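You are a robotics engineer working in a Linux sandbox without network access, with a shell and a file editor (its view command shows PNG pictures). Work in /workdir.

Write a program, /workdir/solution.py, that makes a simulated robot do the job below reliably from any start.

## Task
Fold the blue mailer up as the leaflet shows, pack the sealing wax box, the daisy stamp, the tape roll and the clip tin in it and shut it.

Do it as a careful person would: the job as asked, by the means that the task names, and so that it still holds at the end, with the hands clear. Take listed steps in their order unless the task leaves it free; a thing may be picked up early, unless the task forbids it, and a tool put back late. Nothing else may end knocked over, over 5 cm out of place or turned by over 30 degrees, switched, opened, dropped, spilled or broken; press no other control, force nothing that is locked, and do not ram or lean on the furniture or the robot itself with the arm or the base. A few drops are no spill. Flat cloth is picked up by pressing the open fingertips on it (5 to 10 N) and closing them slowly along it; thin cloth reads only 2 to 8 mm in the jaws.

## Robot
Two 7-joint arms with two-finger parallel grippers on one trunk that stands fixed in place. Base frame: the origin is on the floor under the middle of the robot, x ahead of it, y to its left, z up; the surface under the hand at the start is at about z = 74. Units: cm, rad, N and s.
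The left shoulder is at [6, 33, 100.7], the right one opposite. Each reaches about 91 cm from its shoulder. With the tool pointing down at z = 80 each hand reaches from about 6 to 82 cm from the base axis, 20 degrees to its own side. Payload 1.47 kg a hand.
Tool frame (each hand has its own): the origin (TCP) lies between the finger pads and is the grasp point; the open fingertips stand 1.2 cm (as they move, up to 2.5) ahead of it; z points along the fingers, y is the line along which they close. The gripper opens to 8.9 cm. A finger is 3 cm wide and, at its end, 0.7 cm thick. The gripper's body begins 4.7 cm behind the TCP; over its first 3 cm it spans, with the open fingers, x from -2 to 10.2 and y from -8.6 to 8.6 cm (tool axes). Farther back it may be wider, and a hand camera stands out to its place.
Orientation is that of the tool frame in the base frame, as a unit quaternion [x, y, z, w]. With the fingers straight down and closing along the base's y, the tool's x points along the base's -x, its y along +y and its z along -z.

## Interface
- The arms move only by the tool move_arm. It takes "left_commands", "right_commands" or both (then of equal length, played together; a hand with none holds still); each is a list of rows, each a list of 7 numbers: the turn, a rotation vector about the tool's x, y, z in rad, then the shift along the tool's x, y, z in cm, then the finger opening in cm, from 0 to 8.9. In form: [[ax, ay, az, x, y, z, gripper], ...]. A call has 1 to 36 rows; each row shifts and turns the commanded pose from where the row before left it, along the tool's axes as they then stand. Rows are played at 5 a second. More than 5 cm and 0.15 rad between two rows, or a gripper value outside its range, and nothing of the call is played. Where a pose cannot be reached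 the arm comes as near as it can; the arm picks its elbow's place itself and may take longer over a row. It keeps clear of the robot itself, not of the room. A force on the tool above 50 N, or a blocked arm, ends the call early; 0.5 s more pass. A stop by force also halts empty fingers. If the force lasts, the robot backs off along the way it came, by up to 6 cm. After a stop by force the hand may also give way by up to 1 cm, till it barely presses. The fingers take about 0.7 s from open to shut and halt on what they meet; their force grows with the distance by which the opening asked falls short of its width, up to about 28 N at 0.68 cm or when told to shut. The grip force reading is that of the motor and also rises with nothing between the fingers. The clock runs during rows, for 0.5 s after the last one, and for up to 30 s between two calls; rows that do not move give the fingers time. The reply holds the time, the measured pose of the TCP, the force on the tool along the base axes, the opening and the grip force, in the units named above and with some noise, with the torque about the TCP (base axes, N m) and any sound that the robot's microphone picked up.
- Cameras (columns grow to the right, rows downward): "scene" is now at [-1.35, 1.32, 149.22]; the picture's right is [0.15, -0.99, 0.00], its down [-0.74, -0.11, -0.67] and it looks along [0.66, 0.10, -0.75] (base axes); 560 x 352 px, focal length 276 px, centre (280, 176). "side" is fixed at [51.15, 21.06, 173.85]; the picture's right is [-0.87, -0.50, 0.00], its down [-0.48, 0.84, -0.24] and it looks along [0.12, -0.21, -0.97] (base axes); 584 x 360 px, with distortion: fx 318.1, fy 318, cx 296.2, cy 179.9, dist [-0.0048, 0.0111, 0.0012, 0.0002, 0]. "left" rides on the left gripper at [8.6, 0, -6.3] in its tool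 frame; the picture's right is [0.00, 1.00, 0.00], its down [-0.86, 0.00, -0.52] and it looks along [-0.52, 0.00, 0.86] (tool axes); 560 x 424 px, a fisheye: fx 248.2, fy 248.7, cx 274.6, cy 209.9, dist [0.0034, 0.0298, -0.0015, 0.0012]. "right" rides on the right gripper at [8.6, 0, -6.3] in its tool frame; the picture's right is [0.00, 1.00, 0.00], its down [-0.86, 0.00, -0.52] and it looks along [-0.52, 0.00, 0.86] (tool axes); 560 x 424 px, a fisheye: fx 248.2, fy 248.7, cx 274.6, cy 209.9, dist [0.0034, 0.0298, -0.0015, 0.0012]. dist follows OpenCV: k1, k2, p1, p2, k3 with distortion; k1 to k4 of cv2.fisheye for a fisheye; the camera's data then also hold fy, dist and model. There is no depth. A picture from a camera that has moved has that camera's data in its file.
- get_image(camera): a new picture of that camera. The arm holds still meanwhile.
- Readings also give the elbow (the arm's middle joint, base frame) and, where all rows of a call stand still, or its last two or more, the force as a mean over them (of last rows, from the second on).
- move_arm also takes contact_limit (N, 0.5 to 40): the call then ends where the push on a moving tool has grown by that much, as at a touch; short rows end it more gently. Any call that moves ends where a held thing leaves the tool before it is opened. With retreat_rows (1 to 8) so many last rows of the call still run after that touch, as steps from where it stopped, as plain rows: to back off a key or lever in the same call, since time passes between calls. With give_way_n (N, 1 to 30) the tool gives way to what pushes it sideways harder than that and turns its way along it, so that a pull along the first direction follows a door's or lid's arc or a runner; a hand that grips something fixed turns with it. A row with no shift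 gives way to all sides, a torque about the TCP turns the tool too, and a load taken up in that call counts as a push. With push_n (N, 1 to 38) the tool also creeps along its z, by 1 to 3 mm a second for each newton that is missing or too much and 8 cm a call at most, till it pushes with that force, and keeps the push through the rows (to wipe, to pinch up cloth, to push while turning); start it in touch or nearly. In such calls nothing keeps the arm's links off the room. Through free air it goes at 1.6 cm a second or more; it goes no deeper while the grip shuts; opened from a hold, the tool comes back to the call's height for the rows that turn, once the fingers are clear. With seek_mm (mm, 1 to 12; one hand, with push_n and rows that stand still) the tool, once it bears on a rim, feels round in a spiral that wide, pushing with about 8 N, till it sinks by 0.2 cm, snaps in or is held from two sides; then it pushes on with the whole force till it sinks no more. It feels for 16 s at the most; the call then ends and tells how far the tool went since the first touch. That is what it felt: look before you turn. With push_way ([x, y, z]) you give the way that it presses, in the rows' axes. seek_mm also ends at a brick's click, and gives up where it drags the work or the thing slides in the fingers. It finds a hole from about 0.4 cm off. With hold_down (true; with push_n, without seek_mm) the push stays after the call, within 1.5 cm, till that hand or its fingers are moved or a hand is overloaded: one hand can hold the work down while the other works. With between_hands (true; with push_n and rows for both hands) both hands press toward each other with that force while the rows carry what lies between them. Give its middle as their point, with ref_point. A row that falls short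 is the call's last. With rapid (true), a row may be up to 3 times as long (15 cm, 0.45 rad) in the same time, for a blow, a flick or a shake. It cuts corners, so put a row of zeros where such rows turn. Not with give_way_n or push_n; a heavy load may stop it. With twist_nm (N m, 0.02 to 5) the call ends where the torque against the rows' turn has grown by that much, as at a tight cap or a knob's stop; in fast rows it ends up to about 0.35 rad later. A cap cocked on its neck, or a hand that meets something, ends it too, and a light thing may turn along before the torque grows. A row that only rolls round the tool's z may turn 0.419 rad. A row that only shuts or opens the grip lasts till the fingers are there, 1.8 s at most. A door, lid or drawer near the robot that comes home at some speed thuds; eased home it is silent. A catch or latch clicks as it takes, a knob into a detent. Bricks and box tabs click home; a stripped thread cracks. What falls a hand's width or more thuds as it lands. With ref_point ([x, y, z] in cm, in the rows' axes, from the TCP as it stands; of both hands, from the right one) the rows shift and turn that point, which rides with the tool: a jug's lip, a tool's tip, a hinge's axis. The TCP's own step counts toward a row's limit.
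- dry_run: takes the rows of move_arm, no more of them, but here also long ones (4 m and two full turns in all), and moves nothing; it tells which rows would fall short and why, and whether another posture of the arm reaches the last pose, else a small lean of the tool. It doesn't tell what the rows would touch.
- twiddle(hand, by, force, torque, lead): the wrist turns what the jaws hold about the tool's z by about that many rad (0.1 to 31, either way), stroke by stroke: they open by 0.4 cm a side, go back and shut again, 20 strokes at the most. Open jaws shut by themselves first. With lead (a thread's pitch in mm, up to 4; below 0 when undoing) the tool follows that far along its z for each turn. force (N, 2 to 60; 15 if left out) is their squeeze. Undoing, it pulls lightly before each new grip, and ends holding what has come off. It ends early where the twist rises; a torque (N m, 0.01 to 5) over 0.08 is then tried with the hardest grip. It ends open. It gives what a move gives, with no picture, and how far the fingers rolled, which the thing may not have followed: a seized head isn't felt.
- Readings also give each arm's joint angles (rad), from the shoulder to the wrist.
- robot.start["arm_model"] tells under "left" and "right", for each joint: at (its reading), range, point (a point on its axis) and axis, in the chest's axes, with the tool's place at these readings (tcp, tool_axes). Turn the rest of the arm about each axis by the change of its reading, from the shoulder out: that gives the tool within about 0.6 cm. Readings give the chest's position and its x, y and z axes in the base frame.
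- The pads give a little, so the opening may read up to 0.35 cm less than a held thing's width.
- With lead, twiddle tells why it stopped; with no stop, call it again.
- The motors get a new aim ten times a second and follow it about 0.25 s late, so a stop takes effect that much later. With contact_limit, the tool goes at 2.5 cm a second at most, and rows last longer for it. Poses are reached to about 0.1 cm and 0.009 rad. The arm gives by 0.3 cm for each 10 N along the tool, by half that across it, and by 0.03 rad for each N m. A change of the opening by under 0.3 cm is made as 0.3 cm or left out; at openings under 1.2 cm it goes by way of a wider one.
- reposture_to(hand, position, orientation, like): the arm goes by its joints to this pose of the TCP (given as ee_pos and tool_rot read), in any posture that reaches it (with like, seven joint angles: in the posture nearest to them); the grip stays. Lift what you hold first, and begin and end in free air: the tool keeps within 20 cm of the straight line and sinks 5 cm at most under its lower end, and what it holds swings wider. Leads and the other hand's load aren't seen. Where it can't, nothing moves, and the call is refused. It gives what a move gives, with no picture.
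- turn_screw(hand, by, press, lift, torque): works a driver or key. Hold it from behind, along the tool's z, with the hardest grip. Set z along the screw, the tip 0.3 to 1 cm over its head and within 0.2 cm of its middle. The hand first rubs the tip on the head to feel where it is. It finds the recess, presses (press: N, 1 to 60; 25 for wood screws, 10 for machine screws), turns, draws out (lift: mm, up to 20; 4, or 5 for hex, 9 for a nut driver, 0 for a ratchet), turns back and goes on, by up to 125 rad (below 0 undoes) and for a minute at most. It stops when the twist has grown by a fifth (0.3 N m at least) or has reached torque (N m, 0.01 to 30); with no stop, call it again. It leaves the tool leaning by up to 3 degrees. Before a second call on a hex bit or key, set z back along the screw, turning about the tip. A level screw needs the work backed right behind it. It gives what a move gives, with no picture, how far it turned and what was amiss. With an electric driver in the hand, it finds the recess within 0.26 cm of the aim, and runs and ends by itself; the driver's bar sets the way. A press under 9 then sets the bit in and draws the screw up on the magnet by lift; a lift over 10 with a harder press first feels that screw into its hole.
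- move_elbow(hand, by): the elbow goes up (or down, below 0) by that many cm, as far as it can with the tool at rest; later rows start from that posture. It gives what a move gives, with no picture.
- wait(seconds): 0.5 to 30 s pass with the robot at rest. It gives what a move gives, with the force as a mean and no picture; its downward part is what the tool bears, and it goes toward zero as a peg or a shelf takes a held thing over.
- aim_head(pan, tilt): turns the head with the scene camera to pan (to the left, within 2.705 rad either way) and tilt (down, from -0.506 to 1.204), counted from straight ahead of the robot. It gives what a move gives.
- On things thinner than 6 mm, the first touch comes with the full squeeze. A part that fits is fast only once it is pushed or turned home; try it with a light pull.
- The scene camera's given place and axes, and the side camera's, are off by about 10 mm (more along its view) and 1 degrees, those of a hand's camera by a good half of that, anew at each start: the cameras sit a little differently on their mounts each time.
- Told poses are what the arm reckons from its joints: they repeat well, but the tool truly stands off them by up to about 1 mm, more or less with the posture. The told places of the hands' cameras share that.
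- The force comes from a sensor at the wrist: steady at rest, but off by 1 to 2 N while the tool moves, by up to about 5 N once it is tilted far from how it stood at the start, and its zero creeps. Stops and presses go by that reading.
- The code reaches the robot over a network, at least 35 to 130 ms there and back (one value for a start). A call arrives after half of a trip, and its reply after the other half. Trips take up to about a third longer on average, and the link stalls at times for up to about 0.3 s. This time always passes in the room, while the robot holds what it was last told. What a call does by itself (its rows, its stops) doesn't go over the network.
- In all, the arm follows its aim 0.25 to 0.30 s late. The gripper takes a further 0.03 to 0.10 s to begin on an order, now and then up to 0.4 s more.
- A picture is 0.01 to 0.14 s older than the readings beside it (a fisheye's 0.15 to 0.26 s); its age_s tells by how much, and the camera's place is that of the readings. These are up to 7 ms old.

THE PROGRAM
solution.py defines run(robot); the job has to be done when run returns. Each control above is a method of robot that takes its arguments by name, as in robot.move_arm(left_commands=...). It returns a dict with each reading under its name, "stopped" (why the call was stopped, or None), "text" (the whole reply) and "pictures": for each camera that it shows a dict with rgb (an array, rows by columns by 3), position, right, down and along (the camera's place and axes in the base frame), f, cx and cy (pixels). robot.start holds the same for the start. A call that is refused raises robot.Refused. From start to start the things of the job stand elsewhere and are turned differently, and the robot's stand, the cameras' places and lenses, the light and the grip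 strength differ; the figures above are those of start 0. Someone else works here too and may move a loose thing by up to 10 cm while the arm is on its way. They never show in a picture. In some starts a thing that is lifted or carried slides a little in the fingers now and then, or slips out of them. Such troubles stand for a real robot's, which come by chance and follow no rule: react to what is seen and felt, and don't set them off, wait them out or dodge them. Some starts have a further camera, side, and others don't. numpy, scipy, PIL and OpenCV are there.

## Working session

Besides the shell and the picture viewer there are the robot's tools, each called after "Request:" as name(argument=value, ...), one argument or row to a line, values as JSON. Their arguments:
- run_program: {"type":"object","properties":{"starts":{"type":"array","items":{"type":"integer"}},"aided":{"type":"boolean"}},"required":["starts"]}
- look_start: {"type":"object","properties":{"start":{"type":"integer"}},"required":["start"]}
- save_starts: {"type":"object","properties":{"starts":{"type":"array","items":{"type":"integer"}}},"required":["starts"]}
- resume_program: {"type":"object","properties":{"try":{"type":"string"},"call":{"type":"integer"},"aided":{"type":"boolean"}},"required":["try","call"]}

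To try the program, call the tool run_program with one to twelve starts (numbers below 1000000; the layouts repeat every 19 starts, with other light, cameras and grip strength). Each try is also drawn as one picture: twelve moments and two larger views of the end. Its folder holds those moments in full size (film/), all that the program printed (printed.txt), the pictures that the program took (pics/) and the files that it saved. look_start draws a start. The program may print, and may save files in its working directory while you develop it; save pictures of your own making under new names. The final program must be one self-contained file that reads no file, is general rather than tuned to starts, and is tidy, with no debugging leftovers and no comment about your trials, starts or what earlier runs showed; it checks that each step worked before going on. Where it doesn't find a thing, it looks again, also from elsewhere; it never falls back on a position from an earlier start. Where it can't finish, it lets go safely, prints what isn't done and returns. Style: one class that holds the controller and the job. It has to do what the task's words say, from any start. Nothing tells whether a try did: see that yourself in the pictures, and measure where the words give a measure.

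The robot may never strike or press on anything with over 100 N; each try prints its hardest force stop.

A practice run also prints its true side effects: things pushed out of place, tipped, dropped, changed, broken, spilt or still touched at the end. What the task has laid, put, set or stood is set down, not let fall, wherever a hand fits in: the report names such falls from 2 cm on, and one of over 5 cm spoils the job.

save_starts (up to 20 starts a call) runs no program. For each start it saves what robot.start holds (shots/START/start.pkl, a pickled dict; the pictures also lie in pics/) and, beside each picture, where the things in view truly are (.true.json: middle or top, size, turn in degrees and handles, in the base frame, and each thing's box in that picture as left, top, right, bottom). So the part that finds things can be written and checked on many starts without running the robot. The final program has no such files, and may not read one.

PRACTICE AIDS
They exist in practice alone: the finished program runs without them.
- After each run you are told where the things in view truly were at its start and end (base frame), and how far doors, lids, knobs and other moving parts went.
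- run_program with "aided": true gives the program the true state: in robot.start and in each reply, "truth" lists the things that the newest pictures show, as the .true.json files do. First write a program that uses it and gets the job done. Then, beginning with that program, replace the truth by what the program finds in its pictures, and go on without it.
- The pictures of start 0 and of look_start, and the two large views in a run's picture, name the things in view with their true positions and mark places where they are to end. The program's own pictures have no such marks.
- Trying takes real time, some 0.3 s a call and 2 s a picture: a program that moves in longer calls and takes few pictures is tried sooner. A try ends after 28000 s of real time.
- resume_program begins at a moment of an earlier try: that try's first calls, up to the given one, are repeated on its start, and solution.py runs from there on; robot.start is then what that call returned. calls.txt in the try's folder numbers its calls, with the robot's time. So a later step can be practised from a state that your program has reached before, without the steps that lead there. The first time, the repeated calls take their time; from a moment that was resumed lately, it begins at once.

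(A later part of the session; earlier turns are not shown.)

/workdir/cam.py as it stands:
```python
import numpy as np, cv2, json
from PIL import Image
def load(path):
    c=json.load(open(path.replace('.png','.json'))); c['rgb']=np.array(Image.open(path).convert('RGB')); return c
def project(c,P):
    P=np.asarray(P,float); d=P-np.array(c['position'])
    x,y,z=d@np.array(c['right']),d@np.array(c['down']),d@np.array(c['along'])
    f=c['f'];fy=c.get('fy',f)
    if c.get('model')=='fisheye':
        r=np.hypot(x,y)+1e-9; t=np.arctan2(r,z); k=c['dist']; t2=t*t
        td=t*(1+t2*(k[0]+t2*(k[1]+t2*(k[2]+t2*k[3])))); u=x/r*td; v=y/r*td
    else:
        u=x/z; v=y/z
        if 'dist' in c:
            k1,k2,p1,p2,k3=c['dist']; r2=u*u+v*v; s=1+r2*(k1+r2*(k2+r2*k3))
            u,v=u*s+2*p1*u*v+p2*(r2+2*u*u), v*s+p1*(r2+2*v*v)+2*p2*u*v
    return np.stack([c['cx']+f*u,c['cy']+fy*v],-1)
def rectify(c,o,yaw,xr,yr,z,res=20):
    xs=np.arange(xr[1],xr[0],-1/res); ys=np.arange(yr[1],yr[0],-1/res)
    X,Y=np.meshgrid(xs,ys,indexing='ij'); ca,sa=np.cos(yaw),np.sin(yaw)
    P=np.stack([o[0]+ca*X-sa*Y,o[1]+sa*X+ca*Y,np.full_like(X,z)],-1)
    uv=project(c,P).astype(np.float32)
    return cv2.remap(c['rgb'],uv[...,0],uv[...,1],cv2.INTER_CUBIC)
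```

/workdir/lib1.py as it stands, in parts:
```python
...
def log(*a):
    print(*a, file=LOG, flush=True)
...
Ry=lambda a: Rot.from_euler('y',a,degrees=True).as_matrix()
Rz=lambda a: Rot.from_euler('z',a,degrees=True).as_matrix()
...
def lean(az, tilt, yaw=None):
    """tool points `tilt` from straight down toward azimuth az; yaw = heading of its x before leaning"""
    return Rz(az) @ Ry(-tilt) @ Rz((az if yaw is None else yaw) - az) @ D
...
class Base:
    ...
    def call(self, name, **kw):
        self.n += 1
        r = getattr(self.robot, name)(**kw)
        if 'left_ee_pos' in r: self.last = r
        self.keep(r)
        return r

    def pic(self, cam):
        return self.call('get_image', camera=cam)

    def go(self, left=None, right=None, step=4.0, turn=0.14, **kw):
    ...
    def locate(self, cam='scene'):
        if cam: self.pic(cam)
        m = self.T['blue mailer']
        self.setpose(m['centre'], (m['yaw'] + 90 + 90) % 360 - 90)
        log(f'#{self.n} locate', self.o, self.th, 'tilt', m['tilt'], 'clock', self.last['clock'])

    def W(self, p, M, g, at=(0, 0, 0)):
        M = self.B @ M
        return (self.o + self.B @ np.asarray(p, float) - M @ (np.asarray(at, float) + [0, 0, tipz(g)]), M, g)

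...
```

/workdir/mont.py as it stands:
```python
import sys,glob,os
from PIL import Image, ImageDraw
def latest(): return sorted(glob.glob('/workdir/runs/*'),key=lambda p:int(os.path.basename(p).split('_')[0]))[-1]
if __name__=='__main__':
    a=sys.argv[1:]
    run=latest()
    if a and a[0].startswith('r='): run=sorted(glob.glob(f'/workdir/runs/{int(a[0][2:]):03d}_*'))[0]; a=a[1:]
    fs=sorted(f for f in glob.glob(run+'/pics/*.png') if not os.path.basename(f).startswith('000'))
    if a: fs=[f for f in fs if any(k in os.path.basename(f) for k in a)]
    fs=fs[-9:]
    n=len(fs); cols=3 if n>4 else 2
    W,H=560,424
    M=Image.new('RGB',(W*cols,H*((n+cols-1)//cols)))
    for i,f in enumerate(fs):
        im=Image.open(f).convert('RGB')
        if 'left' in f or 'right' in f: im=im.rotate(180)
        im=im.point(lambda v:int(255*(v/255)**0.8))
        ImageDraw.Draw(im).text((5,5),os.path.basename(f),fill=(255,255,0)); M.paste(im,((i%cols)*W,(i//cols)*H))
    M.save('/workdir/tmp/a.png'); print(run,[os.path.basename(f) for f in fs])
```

Request:
run_program(
  starts=[0,7],
  aided=true,
)

```text
start 0: the program ran to its end; ended at 85 s after 29 calls; force stops 0; side effects: mailer is still touched; mailer back is still touched; picture: runs/014_start0/film.png
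truly, at the start (base frame, cm): blue mailer middle [58.6, 23.9, 74.1], turned -88.0 degrees; sealing wax box middle [76.2, -18.1, 75.4], turned -88.0 degrees; blue mailer inside top [59.0, 23.9, 74.2], turned -88.0 degrees; daisy stamp middle [67.2, -8.5, 75.5], turned 179.0 degrees; tape roll middle [75.1, -7.7, 75.4], turned -174.0 degrees; clip tin middle [68.3, -19.5, 75.4], turned -159.0 degrees; blue mailer front wall middle [50.1, 23.5, 74.1], turned to 0.0 degrees (shut 90.0, open 0.0); blue mailer right front ear middle [50.8, 12.2, 74.1], turned to -0.0 degrees (shut 90.0, open 0.0); blue mailer left front ear middle [49.8, 34.8, 74.1], turned to -0.0 degrees (shut 90.0, open 0.0); blue mailer right outer wall middle [59.1, 11.9, 74.1], turned to -0.0 degrees (shut 90.0, open 0.0); blue mailer left outer wall middle [58.0, 35.8, 74.1], turned to -0.0 degrees (shut 90.0, open 0.0); blue mailer right wall top middle [59.2, 8.8, 74.1], turned to 0.0 degrees (shut 90.0, open 0.0); blue mailer back wall middle [67.0, 24.2, 74.1], turned to -0.0 degrees (shut 90.0, open 0.0); blue mailer left wall top middle [57.9, 38.9, 74.1], turned to 0.0 degrees (shut 90.0, open 0.0); gift tray middle [71.8, -14.1, 74.6], turned -174.0 degrees; blue mailer right inner wall middle [59.3, 5.8, 74.1], turned to 0.0 degrees (shut 90.0, open 0.0)
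truly, at the end (base frame, cm): blue mailer middle [54.0, 24.4, 74.1], turned -90.0 degrees; sealing wax box middle [76.2, -18.1, 75.4], turned -88.0 degrees; blue mailer inside top [54.4, 24.4, 74.2], turned -90.0 degrees; daisy stamp middle [67.2, -8.5, 75.5], turned 179.0 degrees; tape roll middle [75.1, -7.7, 75.4], turned -174.0 degrees; clip tin middle [68.3, -19.5, 75.4], turned -159.0 degrees; blue mailer right back ear middle [62.3, 13.1, 74.1], turned to 0.3 degrees (shut 90.0, open 0.0); blue mailer right outer wall middle [54.0, 12.4, 74.1], turned to 0.2 degrees (shut 90.0, open 0.0); blue mailer back wall middle [62.4, 24.4, 74.1], turned to -0.0 degrees (shut 90.0, open 0.0); blue mailer front wall middle [46.0, 24.4, 75.6], turned to 33.2 degrees (shut 90.0, open 0.0); blue mailer right wall top middle [54.0, 9.4, 74.1], turned to 0.0 degrees (shut 90.0, open 0.0); blue mailer left outer wall middle [54.0, 36.3, 74.1], turned to 0.0 degrees (shut 90.0, open 0.0); blue mailer right inner wall middle [54.0, 6.3, 74.1], turned to 0.0 degrees (shut 90.0, open 0.0); blue mailer left front ear middle [45.5, 35.4, 74.5], turned to -30.2 degrees (shut 90.0, open 0.0); blue mailer right lid wing middle [70.9, 14.0, 74.1], turned to 0.2 degrees (shut 90.0, open 0.0); blue mailer right front ear middle [45.6, 13.2, 74.9], turned to -20.5 degrees (shut 90.0, open 0.0)
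truly, parts that move: blue mailer front wall turns from 90 (shut) to 0 (open) degrees: 0 at the start, 0 to 162.9 on the way, 33.2 at the end; blue mailer right front ear turns from 90 (shut) to 0 (open) degrees: -0 at the start, -73.3 to -0 on the way, -20.5 at the end; blue mailer left front ear turns from 90 (shut) to 0 (open) degrees: -0 at the start, -73.3 to -0 on the way, -30.2 at the end; blue mailer right outer wall turns from 90 (shut) to 0 (open) degrees: -0 at the start, -0 to 0.3 on the way, 0.2 at the end; blue mailer left outer wall turns from 90 (shut) to 0 (open) degrees: -0 at the start, -0 to 0.2 on the way, 0 at the end; blue mailer right wall top turns from 90 (shut) to 0 (open) degrees: 0 at the start, 0 to 0 on the way, 0 at the end; blue mailer back wall turns from 90 (shut) to 0 (open) degrees: -0 at the start, -0 to 4.5 on the way, -0 at the end; blue mailer left wall top turns from 90 (shut) to 0 (open) degrees: 0 at the start, 0 to 0 on the way, 0 at the end

start 7: the program ran to its end; ended at 86 s after 29 calls; force stops 0; side effects: mailer is still touched; picture: runs/014_start7/film.png
truly, at the start (base frame, cm): blue mailer middle [60.6, 13.0, 74.1], turned -75.0 degrees; sealing wax box middle [69.7, -21.1, 75.4], turned 11.0 degrees; blue mailer inside top [61.0, 13.1, 74.2], turned -75.0 degrees; daisy stamp middle [61.7, -31.6, 75.5], turned -82.0 degrees; tape roll middle [59.6, -23.9, 75.4], turned -75.0 degrees; clip tin middle [72.3, -28.7, 75.4], turned -60.0 degrees; gift tray middle [66.4, -26.2, 74.6], turned -75.0 degrees; blue mailer front wall middle [52.5, 10.8, 74.1], turned to 0.0 degrees (shut 90.0, open 0.0); blue mailer left front ear middle [49.7, 21.7, 74.1], turned to -0.0 degrees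 (shut 90.0, open 0.0); blue mailer right front ear middle [55.5, -0.1, 74.1], turned to -0.0 degrees (shut 90.0, open 0.0); blue mailer left outer wall middle [57.5, 24.5, 74.1], turned to -0.0 degrees (shut 90.0, open 0.0); blue mailer left wall top middle [56.7, 27.5, 74.1], turned to 0.0 degrees (shut 90.0, open 0.0); blue mailer right inner wall middle [65.3, -4.5, 74.1], turned to 0.0 degrees (shut 90.0, open 0.0); blue mailer left inner wall middle [55.9, 30.4, 74.1], turned to 0.0 degrees (shut 90.0, open 0.0); blue mailer right wall top middle [64.5, -1.5, 74.1], turned to 0.0 degrees (shut 90.0, open 0.0); blue mailer right outer wall middle [63.7, 1.4, 74.1], turned to -0.0 degrees (shut 90.0, open 0.0)
truly, at the end (base frame, cm): blue mailer middle [56.5, 12.9, 74.1], turned -75.0 degrees; sealing wax box middle [69.7, -21.1, 75.4], turned 11.0 degrees; blue mailer inside top [56.9, 13.0, 74.2], turned -75.0 degrees; daisy stamp middle [61.7, -31.6, 75.5], turned -82.0 degrees; tape roll middle [59.6, -23.9, 75.4], turned -75.0 degrees; clip tin middle [72.3, -28.7, 75.4], turned -60.0 degrees; blue mailer right outer wall middle [59.5, 1.3, 74.1], turned to 0.8 degrees (shut 90.0, open 0.0); blue mailer right back ear middle [67.4, 4.1, 74.1], turned to 1.0 degrees (shut 90.0, open 0.0); blue mailer front wall middle [48.8, 10.9, 75.6], turned to 32.7 degrees (shut 90.0, open 0.0); blue mailer back wall middle [64.7, 15.0, 74.1], turned to 0.0 degrees (shut 90.0, open 0.0); blue mailer right wall top middle [60.3, -1.6, 74.2], turned to 0.0 degrees (shut 90.0, open 0.0); blue mailer left outer wall middle [53.5, 24.5, 74.1], turned to 0.3 degrees (shut 90.0, open 0.0); blue mailer left front ear middle [45.9, 21.8, 75.4], turned to -5.2 degrees (shut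 90.0, open 0.0); blue mailer right inner wall middle [61.1, -4.6, 74.2], turned to 0.0 degrees (shut 90.0, open 0.0); blue mailer right front ear middle [51.7, 0.0, 75.5], turned to -2.2 degrees (shut 90.0, open 0.0); blue mailer left wall top middle [52.7, 27.4, 74.1], turned to 0.0 degrees (shut 90.0, open 0.0)
truly, parts that move: blue mailer front wall turns from 90 (shut) to 0 (open) degrees: 0 at the start, 0 to 163.3 on the way, 32.7 at the end; blue mailer left front ear turns from 90 (shut) to 0 (open) degrees: -0 at the start, -74.3 to -0 on the way, -5.2 at the end; blue mailer right front ear turns from 90 (shut) to 0 (open) degrees: -0 at the start, -74.3 to -0 on the way, -2.2 at the end; blue mailer left outer wall turns from 90 (shut) to 0 (open) degrees: -0 at the start, -0 to 0.3 on the way, 0.3 at the end; blue mailer left wall top turns from 90 (shut) to 0 (open) degrees: 0 at the start, 0 to 0 on the way, 0 at the end; blue mailer right inner wall turns from 90 (shut) to 0 (open) degrees: 0 at the start, 0 to 0 on the way, 0 at the end; blue mailer left inner wall turns from 90 (shut) to 0 (open) degrees: 0 at the start, 0 to 0 on the way, 0 at the end; blue mailer right wall top turns from 90 (shut) to 0 (open) degrees: 0 at the start, 0 to 0 on the way, 0 at the end
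```

```bash
cd /workdir && cut -c1-230 runs/014_start*/log.txt
```

```text
#0 locate [58.6 23.9 74. ] 2.0 tilt 0 clock 0.0
#3 !! stopped in row 16 (right hand): the force on the tool changed by as much as was asked; the commanded pose now lies on the row's line, as far along as the tool got
#3 resync right 9.09 0.003 [-0.506, 0.62, 0.97, 2.239, -0.836, 0.707, -2.073]
edge 48.01 [-0.9, 0.1, 0.4] stopped in row 16 (right hand): the force on the tool changed by as much as was asked; the commanded pose now lies on the row's line, as far along as the tool got
#9 locate [55.2 23.7 74. ] 3.0 tilt 0 clock 15.9
#12 hold: L [-14.02   3.48   8.05] F[ 0.4  -0.02  0.4 ] g0.0 J[ 0.47 -0.35 -0.46  2.89 -1.85  0.18  1.84] R [ 3.61 -5.45  0.33] F[-3.   -3.75 10.6 ] g0.0 J[0.27 1.06 0.56 1.35 0.14 0.52 0.33] | [0.2  0.09 0.1 ] y0 t0  
#14 under: L [-10.03   3.46  -1.59] F[0.33 0.48 0.4 ] g0.0 J[ 0.45  0.21 -0.24  2.62 -2.75  0.3   3.02] | [0.2  0.09 0.1 ] y0 t0  
#15 90: L [-5.78  3.5   4.51] F[-1.69  0.29  1.2 ] | [0.42 0.28 0.1 ] y-1 t0 front wall 82 
#16 150: L [-2.02  3.51  2.45] F[-3.93 -0.4   4.3 ] | [0.52 0.27 0.1 ] y-2 t0 front wall 143, right front ear -9, left front ear -9 
#17 back: L [-8.25  3.46  3.62] F[0.5  0.07 0.6 ] | [0.52 0.27 0.1 ] y-2 t0 front wall 74 
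#18 165: L [-1.41  3.51  1.93] F[-5.66  1.   11.2 ] | [0.82 0.36 0.1 ] y-3 t0 front wall 152, left front ear -30, right front ear -30 
#19 back: L [-7.95  3.45  3.88] F[0.41 0.18 0.3 ] | [0.82 0.36 0.1 ] y-3 t0 front wall 82, left front ear -14, right front ear -14 
#20 178: L [-1.02  3.44  1.18] F[-3.56  0.79 15.6 ] | [1.02 0.35 0.1 ] y-4 t0 front wall 163, left front ear -72, right front ear -72 
#21 back: L [-7.96  3.51  3.8 ] F[ 0.39 -0.12  0.2 ] | [1.02 0.35 0.1 ] y-4 t0 front wall 89, left front ear -34, right front ear -34 
#22 hard: L [-1.92  3.44  0.92] F[ 2.63  0.56 15.  ] | [1.12 0.34 0.1 ] y-5 t0 front wall 162, left front ear -73, right front ear -73 
#23 back: L [-7.97  3.48  3.79] F[ 0.59 -0.13  0.3 ] | [1.12 0.34 0.1 ] y-5 t0 front wall 94, left front ear -39, right front ear -39 
#24 later: L [-7.96  3.48  3.78] F[ 0.5  -0.03  0.4 ] | [1.12 0.34 0.1 ] y-5 t0 front wall 94, left front ear -39, right front ear -39 
#26 rev 55: L [-7.85  3.56  4.31] F[4.3  1.88 8.4 ] | [0.13 0.59 0.5 ] y-3 t4 front wall 48, back wall 4, left front ear -28, right front ear -34 
#27 back: L [-3.41  3.45  4.03] F[-0.01 -0.2   0.6 ] | [0.13 0.59 0.1 ] y-3 t0 front wall 78, left front ear -30, right front ear -31 
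#28 rev 3: L [-10.18   3.46   0.46] F[-0.38  0.42  2.3 ] | [-1.26  0.77  0.2 ] y-3 t1 front wall 2, left front ear -18, right front ear -9 
#29 back: L [-3.38  3.5   4.  ] F[-0.01 -0.2   0.4 ] | [-1.16  0.76  0.1 ] y-3 t0 front wall 33, left front ear -30, right front ear -20 
#0 locate [60.6 13.  74. ] 15.0 tilt 0 clock 0.0
#3 !! stopped in row 12 (right hand): the force on the tool changed by as much as was asked; the commanded pose now lies on the row's line, as far along as the tool got
#3 resync right 11.08 0.000 [1.021, 0.405, -0.522, 2.285, 0.394, 0.536, -2.951]
edge 48.02 [-0.5, -0.4, 0.3] stopped in row 12 (right hand): the force on the tool changed by as much as was asked; the commanded pose now lies on the row's line, as far along as the tool got
#9 locate [56.4 12.7 74. ] 15.0 tilt 0 clock 18.1
#12 hold: L [-13.99   3.48   8.01] F[ 0.16 -0.56 -0.4 ] g0.0 J[ 1.25 -0.11 -0.58  2.65 -1.28  0.57  2.05] R [ 3.72 -5.35  0.33] F[-3.38 -2.2  12.2 ] g0.0 J[ 0.79  1.03 -0.52  1.28  1.23  1.14 -0.45] | [0.12 0.07 0.1 ] y0 t0  
#14 under: L [-10.02   3.48  -1.64] F[-0.84 -0.81 -0.4 ] g0.0 J[ 1.25  0.41 -0.68  2.46 -1.7   0.23  2.6 ] | [0.12 0.07 0.1 ] y0 t0  
#15 90: L [-5.72  3.47  4.51] F[-2.29 -0.42 -0.4 ] | [0.37 0.21 0.1 ] y-1 t0 front wall 84 
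#16 150: L [-1.9   3.41  2.61] F[-3.36 -0.55  3.7 ] | [0.46 0.19 0.1 ] y-1 t0 front wall 143, left front ear -9, right front ear -9 
#17 back: L [-8.25  3.47  3.58] F[-0.08 -0.7  -0.2 ] | [0.46 0.19 0.1 ] y-1 t0 front wall 74 
#18 165: L [-1.33  3.4   1.95] F[-5.86  2.09 12.  ] | [0.68 0.23 0.1 ] y-2 t0 front wall 153, left front ear -33, right front ear -33 
#19 back: L [-7.93  3.46  3.84] F[ 0.04 -0.63 -0.4 ] | [0.78 0.21 0.1 ] y-2 t0 front wall 83, left front ear -19, right front ear -19 
#20 178: L [-1.17  3.35  1.2 ] F[-5.08  3.43 15.5 ] | [0.9  0.28 0.1 ] y-3 t0 front wall 163, left front ear -73, right front ear -73 
#21 back: L [-7.99  3.5   3.86] F[-0.14 -0.9  -0.4 ] | [0.9  0.28 0.1 ] y-3 t0 front wall 90, left front ear -35, right front ear -35 
#22 hard: L [-1.87  3.26  1.01] F[ 3.14  2.06 14.8 ] | [1.   0.25 0.1 ] y-3 t0 front wall 162, left front ear -74, right front ear -74 
#23 back: L [-8.    3.49  3.85] F[ 0.16 -0.56 -0.6 ] | [1.   0.25 0.1 ] y-3 t0 front wall 94, left front ear -39, right front ear -39 
#24 later: L [-7.99  3.51  3.85] F[ 0.23 -0.68 -0.6 ] | [1.   0.25 0.1 ] y-3 t0 front wall 94, left front ear -39, right front ear -39 
#26 rev 55: L [-8.24  3.47  3.85] F[ 0.9  -0.14  1.  ] | [0.27 0.24 0.2 ] y-2 t1 front wall 48, right outer wall 1, right back ear 1, left front ear -21, right front ear -3 
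#27 back: L [-3.4   3.43  4.01] F[-0.15 -0.17 -0.3 ] | [0.39 0.31 0.1 ] y-2 t0 front wall 75, right back ear 1, left front ear -31, right front ear -15 
#28 rev 3: L [-10.15   3.5    0.37] F[-0.3  -0.33  0.4 ] | [0.15 0.17 0.1 ] y0 t0 front wall 2, right back ear 1 
#29 back: L [-3.37  3.51  4.05] F[0.12 0.07 0.  ] | [0.15 0.17 0.1 ] y0 t0 right back ear 1, front wall 33, left front ear -5, right front ear -2 
```

```bash
cd /workdir
python3 -c "
from cam import *
c=load('shots/0/pics/000_side.png')
def back(c,uv,z):
    d=np.array(c['along'])+np.array(c['right'])*(uv[0]-c['cx'])/c['f']+np.array(c['down'])*(uv[1]-c['cy'])/c['f']
    p=np.array(c['position']); return p+d*(z-p[2])/d[2]
for z in (74,66,60):
  print(z,[back(c,uv,z).round(0) for uv in [(482,125),(392,335),(525,175)]])
im=Image.fromarray(c['rgb']).resize((1168,720),Image.LANCZOS); im.save('tmp/a.png')
"
cat > exp.py <<'E'

def run(robot):
    b = Base(robot); b.locate(None)
    b.go(left=([45, 25, 92], lean(0, 20, -90), 4), right=([45, -25, 92], lean(0, 20, 90), 4))
    for h in (L, R):
      for y in (5, 15, 25, 35):
        if h == R: y -= 10
        out = []
        for tilt, az in [(90, a) for a in (-45, -22, 0, 22, 45)] + [(70, a) for a in (-45, -22, 0, 22, 45)]:
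            M = Rz(az) @ Ry(-tilt) @ Rz(-90 if h == L else 90) @ D
            p0, M0 = b.pose[h]; P = np.array([46., y, 74]) - M[:, 2] * 2.4
            row = [float(v) for v in (*Rot.from_matrix(M0.T @ M).as_rotvec(), *(M0.T @ (P - p0)), 4)]
            try:
                r = b.call('dry_run', **{h + '_commands': [row]}); t = r['text']
            except Exception as e: t = str(e)
            log(h, y, tilt, az, t[:230].replace('\n', ' / '))
E
cat lib1.py exp.py > solution.py
```

```text
74 [array([ 18., -48.,  74.]), array([17., 26., 74.]), array([ -0., -39.,  74.])]
66 [array([ 16., -54.,  66.]), array([14., 26., 66.]), array([ -4., -44.,  66.])]
60 [array([ 14., -58.,  60.]), array([12., 26., 60.]), array([ -7., -47.,  60.])]
```

View /workdir/tmp/a.png

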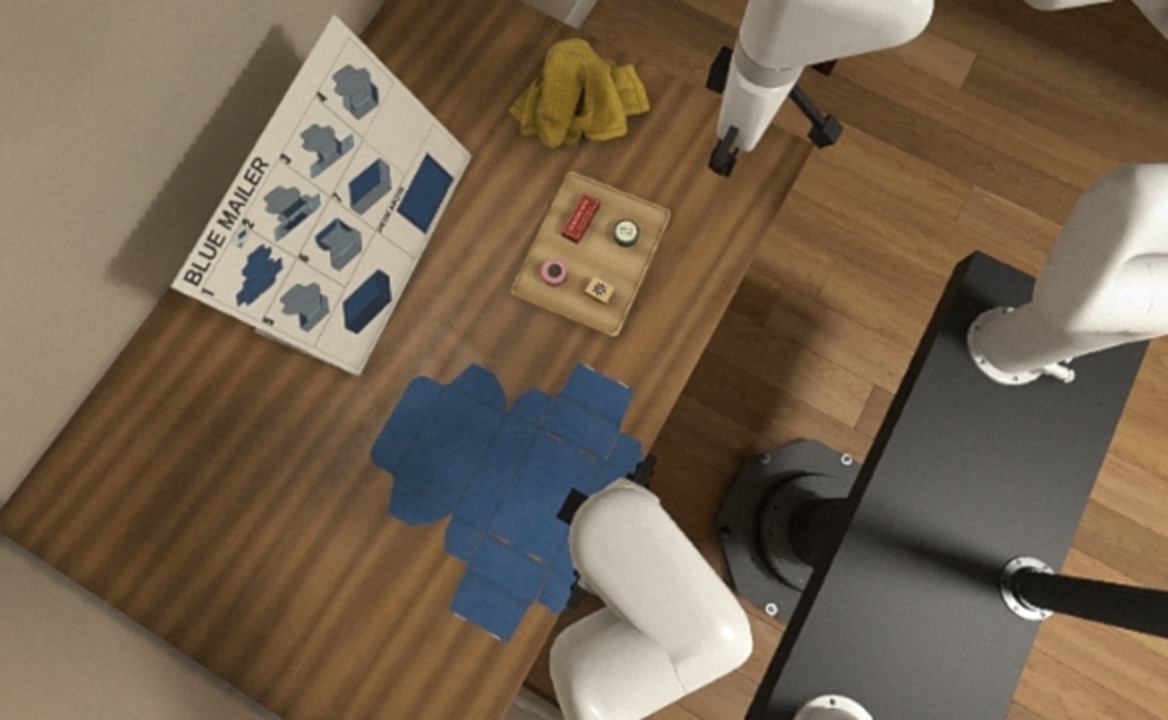

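Request:
run_program(
  starts=[0],
  aided=true,
)

```text
start 0: the program ran to its end; ended at 7 s after 81 calls; force stops 0; side effects: none; picture: runs/015_start0/film.png
truly, at the start (base frame, cm): blue mailer middle [58.6, 23.9, 74.1], turned -88.0 degrees; sealing wax box middle [76.2, -18.1, 75.4], turned -88.0 degrees; blue mailer inside top [59.0, 23.9, 74.2], turned -88.0 degrees; daisy stamp middle [67.2, -8.5, 75.5], turned 179.0 degrees; tape roll middle [75.1, -7.7, 75.4], turned -174.0 degrees; clip tin middle [68.3, -19.5, 75.4], turned -159.0 degrees; blue mailer front wall middle [50.1, 23.5, 74.1], turned to 0.0 degrees (shut 90.0, open 0.0); blue mailer right front ear middle [50.8, 12.2, 74.1], turned to -0.0 degrees (shut 90.0, open 0.0); blue mailer left front ear middle [49.8, 34.8, 74.1], turned to -0.0 degrees (shut 90.0, open 0.0); blue mailer right outer wall middle [59.1, 11.9, 74.1], turned to -0.0 degrees (shut 90.0, open 0.0); blue mailer left outer wall middle [58.0, 35.8, 74.1], turned to -0.0 degrees (shut 90.0, open 0.0); blue mailer right wall top middle [59.2, 8.8, 74.1], turned to 0.0 degrees (shut 90.0, open 0.0); blue mailer back wall middle [67.0, 24.2, 74.1], turned to -0.0 degrees (shut 90.0, open 0.0); blue mailer left wall top middle [57.9, 38.9, 74.1], turned to 0.0 degrees (shut 90.0, open 0.0); gift tray middle [71.8, -14.1, 74.6], turned -174.0 degrees; blue mailer right inner wall middle [59.3, 5.8, 74.1], turned to 0.0 degrees (shut 90.0, open 0.0)
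truly, at the end (base frame, cm): blue mailer middle [58.6, 23.9, 74.1], turned -88.0 degrees; sealing wax box middle [76.2, -18.1, 75.4], turned -88.0 degrees; blue mailer inside top [59.0, 23.9, 74.2], turned -88.0 degrees; daisy stamp middle [67.2, -8.5, 75.5], turned 179.0 degrees; tape roll middle [75.1, -7.7, 75.4], turned -174.0 degrees; clip tin middle [68.3, -19.5, 75.4], turned -159.0 degrees; blue mailer front wall middle [50.1, 23.5, 74.1], turned to 0.0 degrees (shut 90.0, open 0.0); blue mailer left front ear middle [49.8, 34.8, 74.1], turned to -0.0 degrees (shut 90.0, open 0.0); blue mailer right front ear middle [50.8, 12.2, 74.1], turned to -0.0 degrees (shut 90.0, open 0.0); blue mailer left outer wall middle [58.0, 35.8, 74.1], turned to -0.0 degrees (shut 90.0, open 0.0); blue mailer left wall top middle [57.9, 38.9, 74.1], turned to 0.0 degrees (shut 90.0, open 0.0); blue mailer right outer wall middle [59.1, 11.9, 74.1], turned to -0.0 degrees (shut 90.0, open 0.0); blue mailer left inner wall middle [57.8, 41.9, 74.1], turned to 0.0 degrees (shut 90.0, open 0.0); blue mailer right wall top middle [59.2, 8.8, 74.1], turned to 0.0 degrees (shut 90.0, open 0.0); blue mailer back wall middle [67.0, 24.2, 74.1], turned to -0.0 degrees (shut 90.0, open 0.0); blue mailer left back ear middle [66.4, 35.5, 74.1], turned to 0.0 degrees (shut 90.0, open 0.0)
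truly, parts that move: blue mailer front wall turns from 90 (shut) to 0 (open) degrees: 0 at the start, 0 to 0 on the way, 0 at the end; blue mailer right front ear turns from 90 (shut) to 0 (open) degrees: -0 at the start, -0 to -0 on the way, -0 at the end; blue mailer left front ear turns from 90 (shut) to 0 (open) degrees: -0 at the start, -0 to -0 on the way, -0 at the end; blue mailer right outer wall turns from 90 (shut) to 0 (open) degrees: -0 at the start, -0 to -0 on the way, -0 at the end; blue mailer left outer wall turns from 90 (shut) to 0 (open) degrees: -0 at the start, -0 to -0 on the way, -0 at the end; blue mailer right wall top turns from 90 (shut) to 0 (open) degrees: 0 at the start, 0 to 0 on the way, 0 at the end; blue mailer back wall turns from 90 (shut) to 0 (open) degrees: -0 at the start, -0 to -0 on the way, -0 at the end; blue mailer left wall top turns from 90 (shut) to 0 (open) degrees: 0 at the start, 0 to 0 on the way, 0 at the end
```

```bash
cd /workdir && head -4 runs/015_start*/log.txt;  cut -c1-110 runs/015_start*/log.txt
```

```text
#0 locate [58.6 23.9 74. ] 2.0 tilt 0 clock 0.0
left 5 90 -45 every row is in reach
left 5 90 -22 every row is in reach
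left 5 90 0 left hand would fall short: row 1 (row 1: the arm would meet the robot's body; short by 2.0 cm and 0.087 rad; no clear posture reaches the last pose from here; it does with the tool turned by [0.0, 0.192, -0.192] rad about the bas
#0 locate [58.6 23.9 74. ] 2.0 tilt 0 clock 0.0
left 5 90 -45 every row is in reach
left 5 90 -22 every row is in reach
left 5 90 0 left hand would fall short: row 1 (row 1: the arm would meet the robot's body; short by 2.0 cm and
left 5 90 22 every row is in reach
left 5 90 45 every row is in reach
left 5 70 -45 every row is in reach
left 5 70 -22 every row is in reach
left 5 70 0 every row is in reach
left 5 70 22 every row is in reach
left 5 70 45 every row is in reach
left 15 90 -45 every row is in reach
left 15 90 -22 every row is in reach
left 15 90 0 left hand would fall short: row 1 (row 1: the arm would meet the robot's body; short by 1.6 cm an
left 15 90 22 every row is in reach
left 15 90 45 every row is in reach
left 15 70 -45 every row is in reach
left 15 70 -22 every row is in reach
left 15 70 0 every row is in reach
left 15 70 22 every row is in reach
left 15 70 45 every row is in reach
left 25 90 -45 every row is in reach
left 25 90 -22 left hand would fall short: row 1 (row 1: the arm would meet the robot's body; short by 4.5 cm 
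left 25 90 0 left hand would fall short: row 1 (row 1: the arm would meet the robot's body; short by 1.4 cm an
left 25 90 22 every row is in reach
left 25 90 45 every row is in reach
left 25 70 -45 every row is in reach
left 25 70 -22 left hand would fall short: row 1 (row 1: the arm would meet the robot's body; short by 0.9 cm 
left 25 70 0 every row is in reach
left 25 70 22 every row is in reach
left 25 70 45 every row is in reach
left 35 90 -45 every row is in reach
left 35 90 -22 left hand would fall short: row 1 (row 1: the arm would meet the robot's body; short by 3.6 cm 
left 35 90 0 left hand would fall short: row 1 (row 1: the arm would meet the robot's body; short by 1.6 cm an
left 35 90 22 every row is in reach
left 35 90 45 every row is in reach
left 35 70 -45 every row is in reach
left 35 70 -22 every row is in reach
left 35 70 0 left hand would fall short: row 1 (row 1: the arm would meet the robot's body; short by 0.7 cm an
left 35 70 22 every row is in reach
left 35 70 45 every row is in reach
right -5 90 -45 every row is in reach
right -5 90 -22 every row is in reach
right -5 90 0 right hand would fall short: row 1 (row 1: the arm would meet the robot's body; short by 2.0 cm 
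right -5 90 22 every row is in reach
right -5 90 45 right hand would fall short: row 1 (row 1: joint 5 at its end (1 is at the shoulder); short by 
right -5 70 -45 every row is in reach
right -5 70 -22 every row is in reach
right -5 70 0 every row is in reach
right -5 70 22 every row is in reach
right -5 70 45 right hand would fall short: row 1 (row 1: the arm would meet the robot's body; short by 2.4 cm
right 5 90 -45 every row is in reach
right 5 90 -22 every row is in reach
right 5 90 0 right hand would fall short: row 1 (row 1: the arm would meet the robot's body; short by 2.6 cm a
right 5 90 22 every row is in reach
right 5 90 45 right hand would fall short: row 1 (row 1: joint 5 at its end (1 is at the shoulder); short by 1
right 5 70 -45 every row is in reach
right 5 70 -22 every row is in reach
right 5 70 0 every row is in reach
right 5 70 22 every row is in reach
right 5 70 45 right hand would fall short: row 1 (row 1: joint 5 at its end (1 is at the shoulder); short by 5
right 15 90 -45 right hand would fall short: row 1 (row 1: the arm is stretched; short by 2.4 cm and 0.07 rad;
right 15 90 -22 right hand would fall short: row 1 (row 1: the arm would meet the robot's body; short by 0.3 c
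right 15 90 0 right hand would fall short: row 1 (row 1: the arm would meet the robot's body; short by 3.4 cm 
right 15 90 22 every row is in reach
right 15 90 45 every row is in reach
right 15 70 -45 every row is in reach
right 15 70 -22 every row is in reach
right 15 70 0 every row is in reach
right 15 70 22 every row is in reach
right 15 70 45 every row is in reach
right 25 90 -45 right hand would fall short: row 1 (row 1: the arm is stretched; short by 8.8 cm and 0.227 rad
right 25 90 -22 right hand would fall short: row 1 (row 1: the arm is stretched; short by 2.0 cm and 0.052 rad
right 25 90 0 right hand would fall short: row 1 (row 1: the arm would meet the robot's body; short by 4.1 cm 
right 25 90 22 every row is in reach
right 25 90 45 every row is in reach
right 25 70 -45 right hand would fall short: row 1 (row 1: the arm is stretched; short by 7.0 cm and 0.14 rad;
right 25 70 -22 every row is in reach
right 25 70 0 every row is in reach
right 25 70 22 every row is in reach
right 25 70 45 every row is in reach
```

```bash
cd /workdir
python3 tmp/g.py
```

```text
(no output)
```

View /workdir/tmp/a.png

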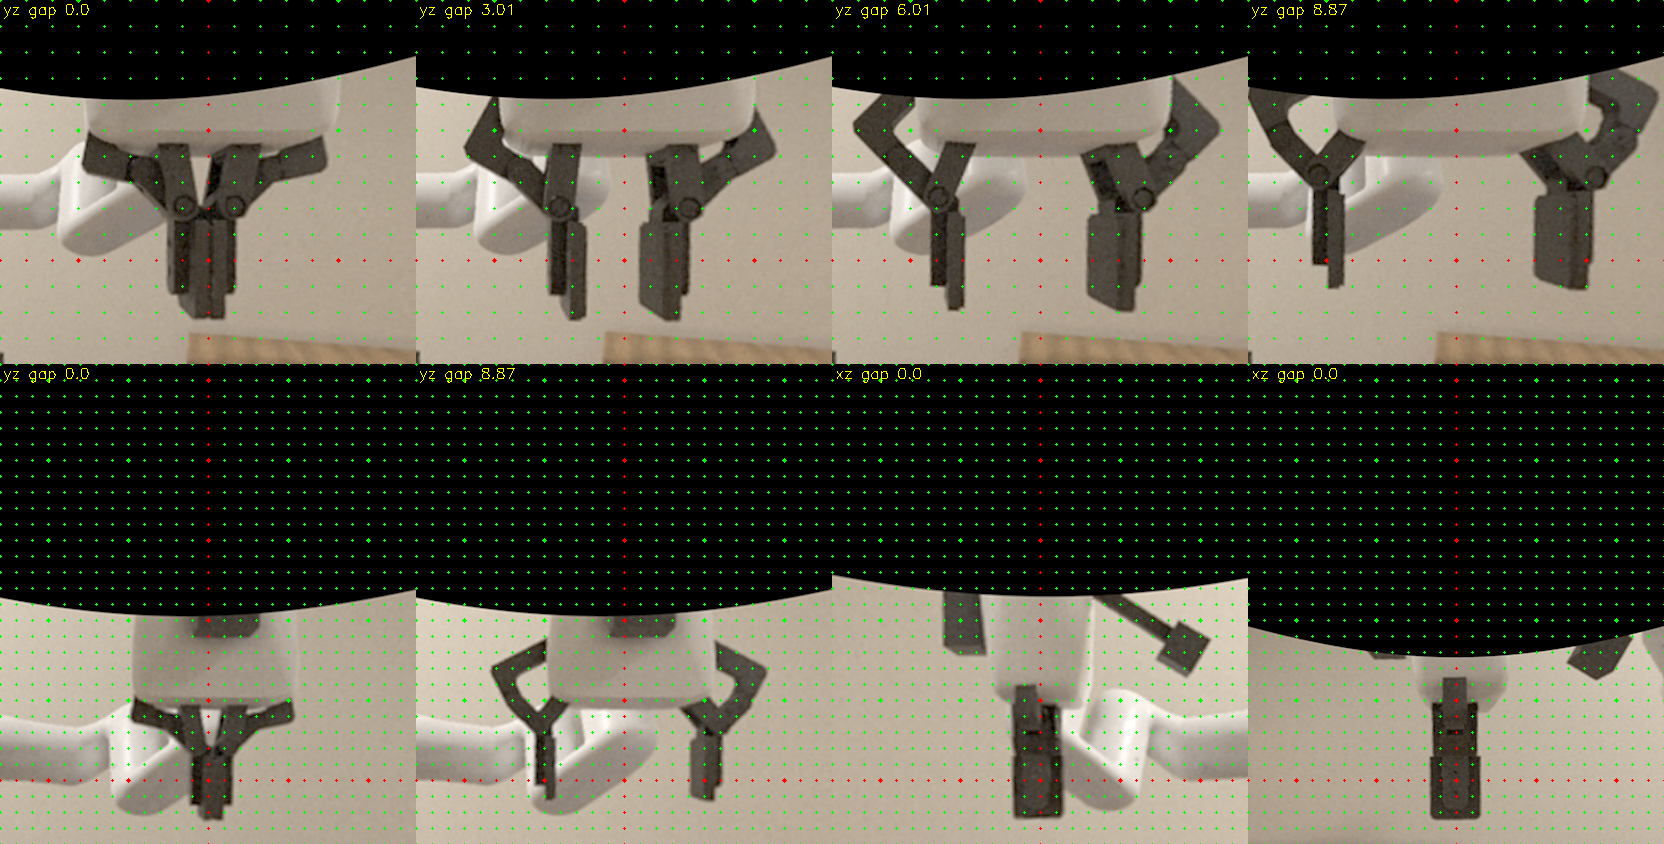

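```bash
cd /workdir && cat > exp.py <<'E'

def run(robot):
    b = Base(robot); b.locate(None)
    out = []
    for (u, v, z, yaw) in [(12, 0, 9, -90), (12, 0, 9, 0), (2, 2, 9, 0), (-3, 0, 9, -90), (-3, 8, 9, -180)]:
        M = lean(yaw, 25)
        b.go(left=b.W([u, v, z], M, 8.9))
        b.call('wait', seconds=0.5)
        r = b.pic('left')
    b.go(left=b.W([-20, 10, 25], lean(0, 0, -90), 8.9))
    b.pic('side'); b.pic('scene')
E
cat lib1.py exp.py > solution.py
```

```text
(no output)
```

Request:
run_program(
  starts=[0],
  aided=true,
)

```text
start 0: the program ran to its end; ended at 23 s after 18 calls; force stops 0; side effects: none; picture: runs/016_start0/film.png
truly, at the start (base frame, cm): blue mailer middle [58.6, 23.9, 74.1], turned -88.0 degrees; sealing wax box middle [76.2, -18.1, 75.4], turned -88.0 degrees; blue mailer inside top [59.0, 23.9, 74.2], turned -88.0 degrees; daisy stamp middle [67.2, -8.5, 75.5], turned 179.0 degrees; tape roll middle [75.1, -7.7, 75.4], turned -174.0 degrees; clip tin middle [68.3, -19.5, 75.4], turned -159.0 degrees; blue mailer front wall middle [50.1, 23.5, 74.1], turned to 0.0 degrees (shut 90.0, open 0.0); blue mailer right front ear middle [50.8, 12.2, 74.1], turned to -0.0 degrees (shut 90.0, open 0.0); blue mailer left front ear middle [49.8, 34.8, 74.1], turned to -0.0 degrees (shut 90.0, open 0.0); blue mailer right outer wall middle [59.1, 11.9, 74.1], turned to -0.0 degrees (shut 90.0, open 0.0); blue mailer left outer wall middle [58.0, 35.8, 74.1], turned to -0.0 degrees (shut 90.0, open 0.0); blue mailer right wall top middle [59.2, 8.8, 74.1], turned to 0.0 degrees (shut 90.0, open 0.0); blue mailer back wall middle [67.0, 24.2, 74.1], turned to -0.0 degrees (shut 90.0, open 0.0);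 blue mailer left wall top middle [57.9, 38.9, 74.1], turned to 0.0 degrees (shut 90.0, open 0.0); gift tray middle [71.8, -14.1, 74.6], turned -174.0 degrees; blue mailer right inner wall middle [59.3, 5.8, 74.1], turned to 0.0 degrees (shut 90.0, open 0.0)
truly, at the end (base frame, cm): blue mailer middle [58.6, 23.9, 74.1], turned -88.0 degrees; sealing wax box middle [76.2, -18.1, 75.4], turned -88.0 degrees; blue mailer inside top [59.0, 23.9, 74.2], turned -88.0 degrees; daisy stamp middle [67.2, -8.5, 75.5], turned 179.0 degrees; tape roll middle [75.1, -7.7, 75.4], turned -174.0 degrees; clip tin middle [68.3, -19.5, 75.4], turned -159.0 degrees; blue mailer left front ear middle [49.8, 34.8, 74.1], turned to -0.0 degrees (shut 90.0, open 0.0); blue mailer front wall middle [50.1, 23.5, 74.1], turned to 0.0 degrees (shut 90.0, open 0.0); gift tray middle [71.8, -14.1, 74.6], turned -174.0 degrees; blue mailer left outer wall middle [58.0, 35.8, 74.1], turned to -0.0 degrees (shut 90.0, open 0.0); blue mailer left wall top middle [57.9, 38.9, 74.1], turned to 0.0 degrees (shut 90.0, open 0.0); blue mailer left inner wall middle [57.8, 41.9, 74.1], turned to 0.0 degrees (shut 90.0, open 0.0); blue mailer right front ear middle [50.8, 12.2, 74.1], turned to -0.0 degrees (shut 90.0, open 0.0); blue mailer left back ear middle [66.4, 35.5, 74.1], turned to 0.0 degrees (shut 90.0, open 0.0); yellow t-shirt middle [87.9, -37.3, 77.2], its own corners (two of the hem, then the upper outer ends) [[87.4, -29.4, 74.1], [88.3, -36.6, 74.1], [78.1, -42.3, 74.1], [95.6, -31.9, 74.1]], the middle of its top edge [85.7, -45.7, 74.5], 20% lying open; blue mailer right outer wall middle [59.1, 11.9, 74.1], turned to -0.0 degrees (shut 90.0, open 0.0)
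truly, parts that move: blue mailer front wall turns from 90 (shut) to 0 (open) degrees: 0 at the start, 0 to 0 on the way, 0 at the end; blue mailer right front ear turns from 90 (shut) to 0 (open) degrees: -0 at the start, -0 to -0 on the way, -0 at the end; blue mailer left front ear turns from 90 (shut) to 0 (open) degrees: -0 at the start, -0 to -0 on the way, -0 at the end; blue mailer right outer wall turns from 90 (shut) to 0 (open) degrees: -0 at the start, -0 to -0 on the way, -0 at the end; blue mailer left outer wall turns from 90 (shut) to 0 (open) degrees: -0 at the start, -0 to -0 on the way, -0 at the end; blue mailer right wall top turns from 90 (shut) to 0 (open) degrees: 0 at the start, 0 to 0 on the way, 0 at the end; blue mailer back wall turns from 90 (shut) to 0 (open) degrees: -0 at the start, -0 to -0 on the way, -0 at the end; blue mailer left wall top turns from 90 (shut) to 0 (open) degrees: 0 at the start, 0 to 0 on the way, 0 at the end
```

```bash
cd /workdir && cat runs/016_start0/log.txt; ls runs/016_start0/pics; python3 mont.py
```

```text
#0 locate [58.6 23.9 74. ] 2.0 tilt 0 clock 0.0
000_left.json
000_left.png
000_right.json
000_right.png
000_scene.json
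000_scene.png
000_side.json
000_side.png
003_left.json
003_left.png
007_left.json
007_left.png
010_left.json
010_left.png
014_left.json
014_left.png
018_left.json
018_left.png
020_side.json
020_side.png
021_scene.json
021_scene.png
/workdir/runs/016_start0 ['003_left.png', '007_left.png', '010_left.png', '014_left.png', '018_left.png', '020_side.png', '021_scene.png']
```

View /workdir/tmp/a.png

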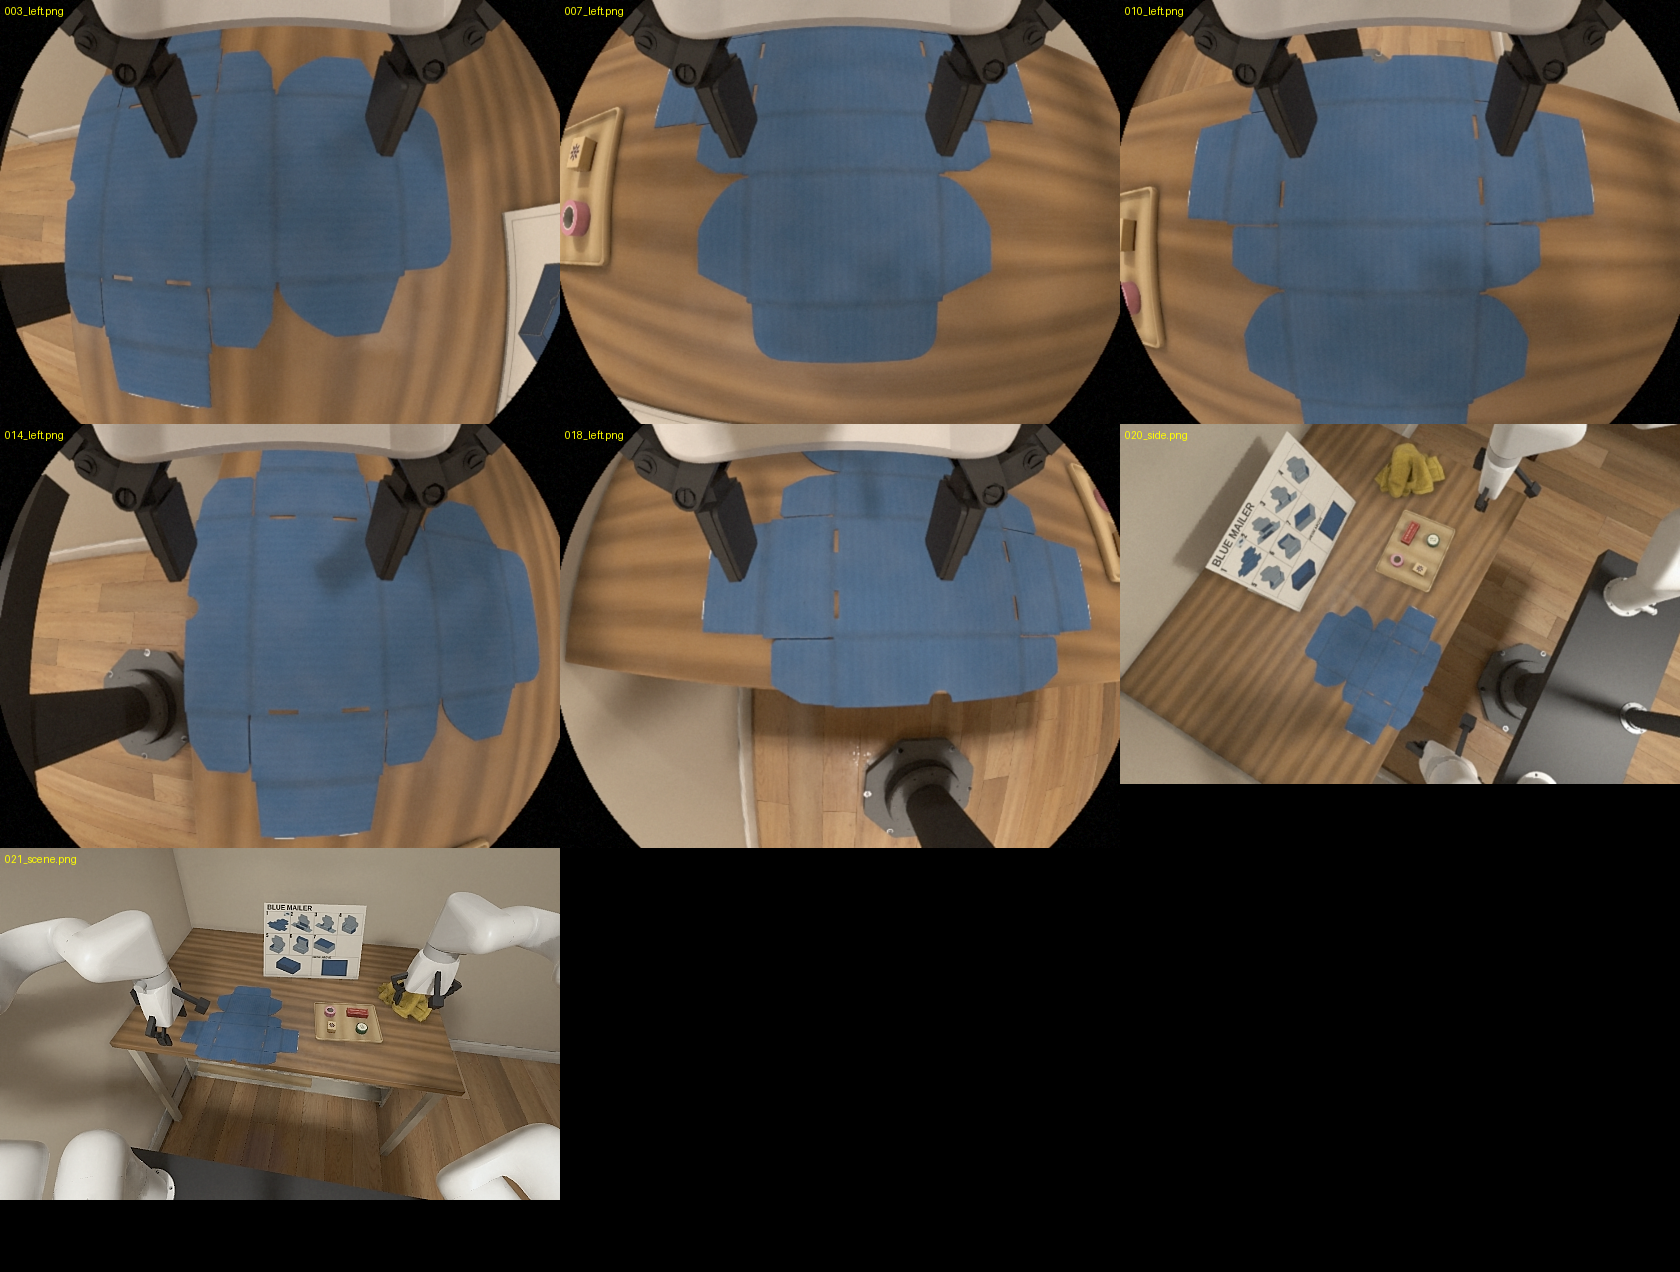

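```bash
cd /workdir && cat > tmp/r.py <<'E'
import sys; sys.path.insert(0,'/workdir')
from cam import *
ims=[]
for f,xr,yr in (('003',(-13,29),(-22,0)),('007',(-13,29),(-14,14))):
    c=load(f'runs/016_start0/pics/{f}_left.png'); res=32
    im=rectify(c,(58.6,23.9),np.radians(2),xr,yr,74.15,res).copy()
    for x in range(xr[0],xr[1]):
        for y in range(yr[0],yr[1]+1):
            p=(int((yr[1]-y)*res),int((xr[1]-x)*res))
            cv2.circle(im,p,2 if x%5==0 and y%5==0 else 1,(255,0,0) if x%5==0 and y%5==0 else (255,255,0),-1)
            if x%5==0 and y%5==0: cv2.putText(im,f'{x},{y}',(p[0]+3,p[1]-3),0,0.4,(255,255,255))
    ims.append(im)
Image.fromarray(np.hstack(ims)).save('tmp/a.png')
E
python3 tmp/r.py
```

```text
(no output)
```

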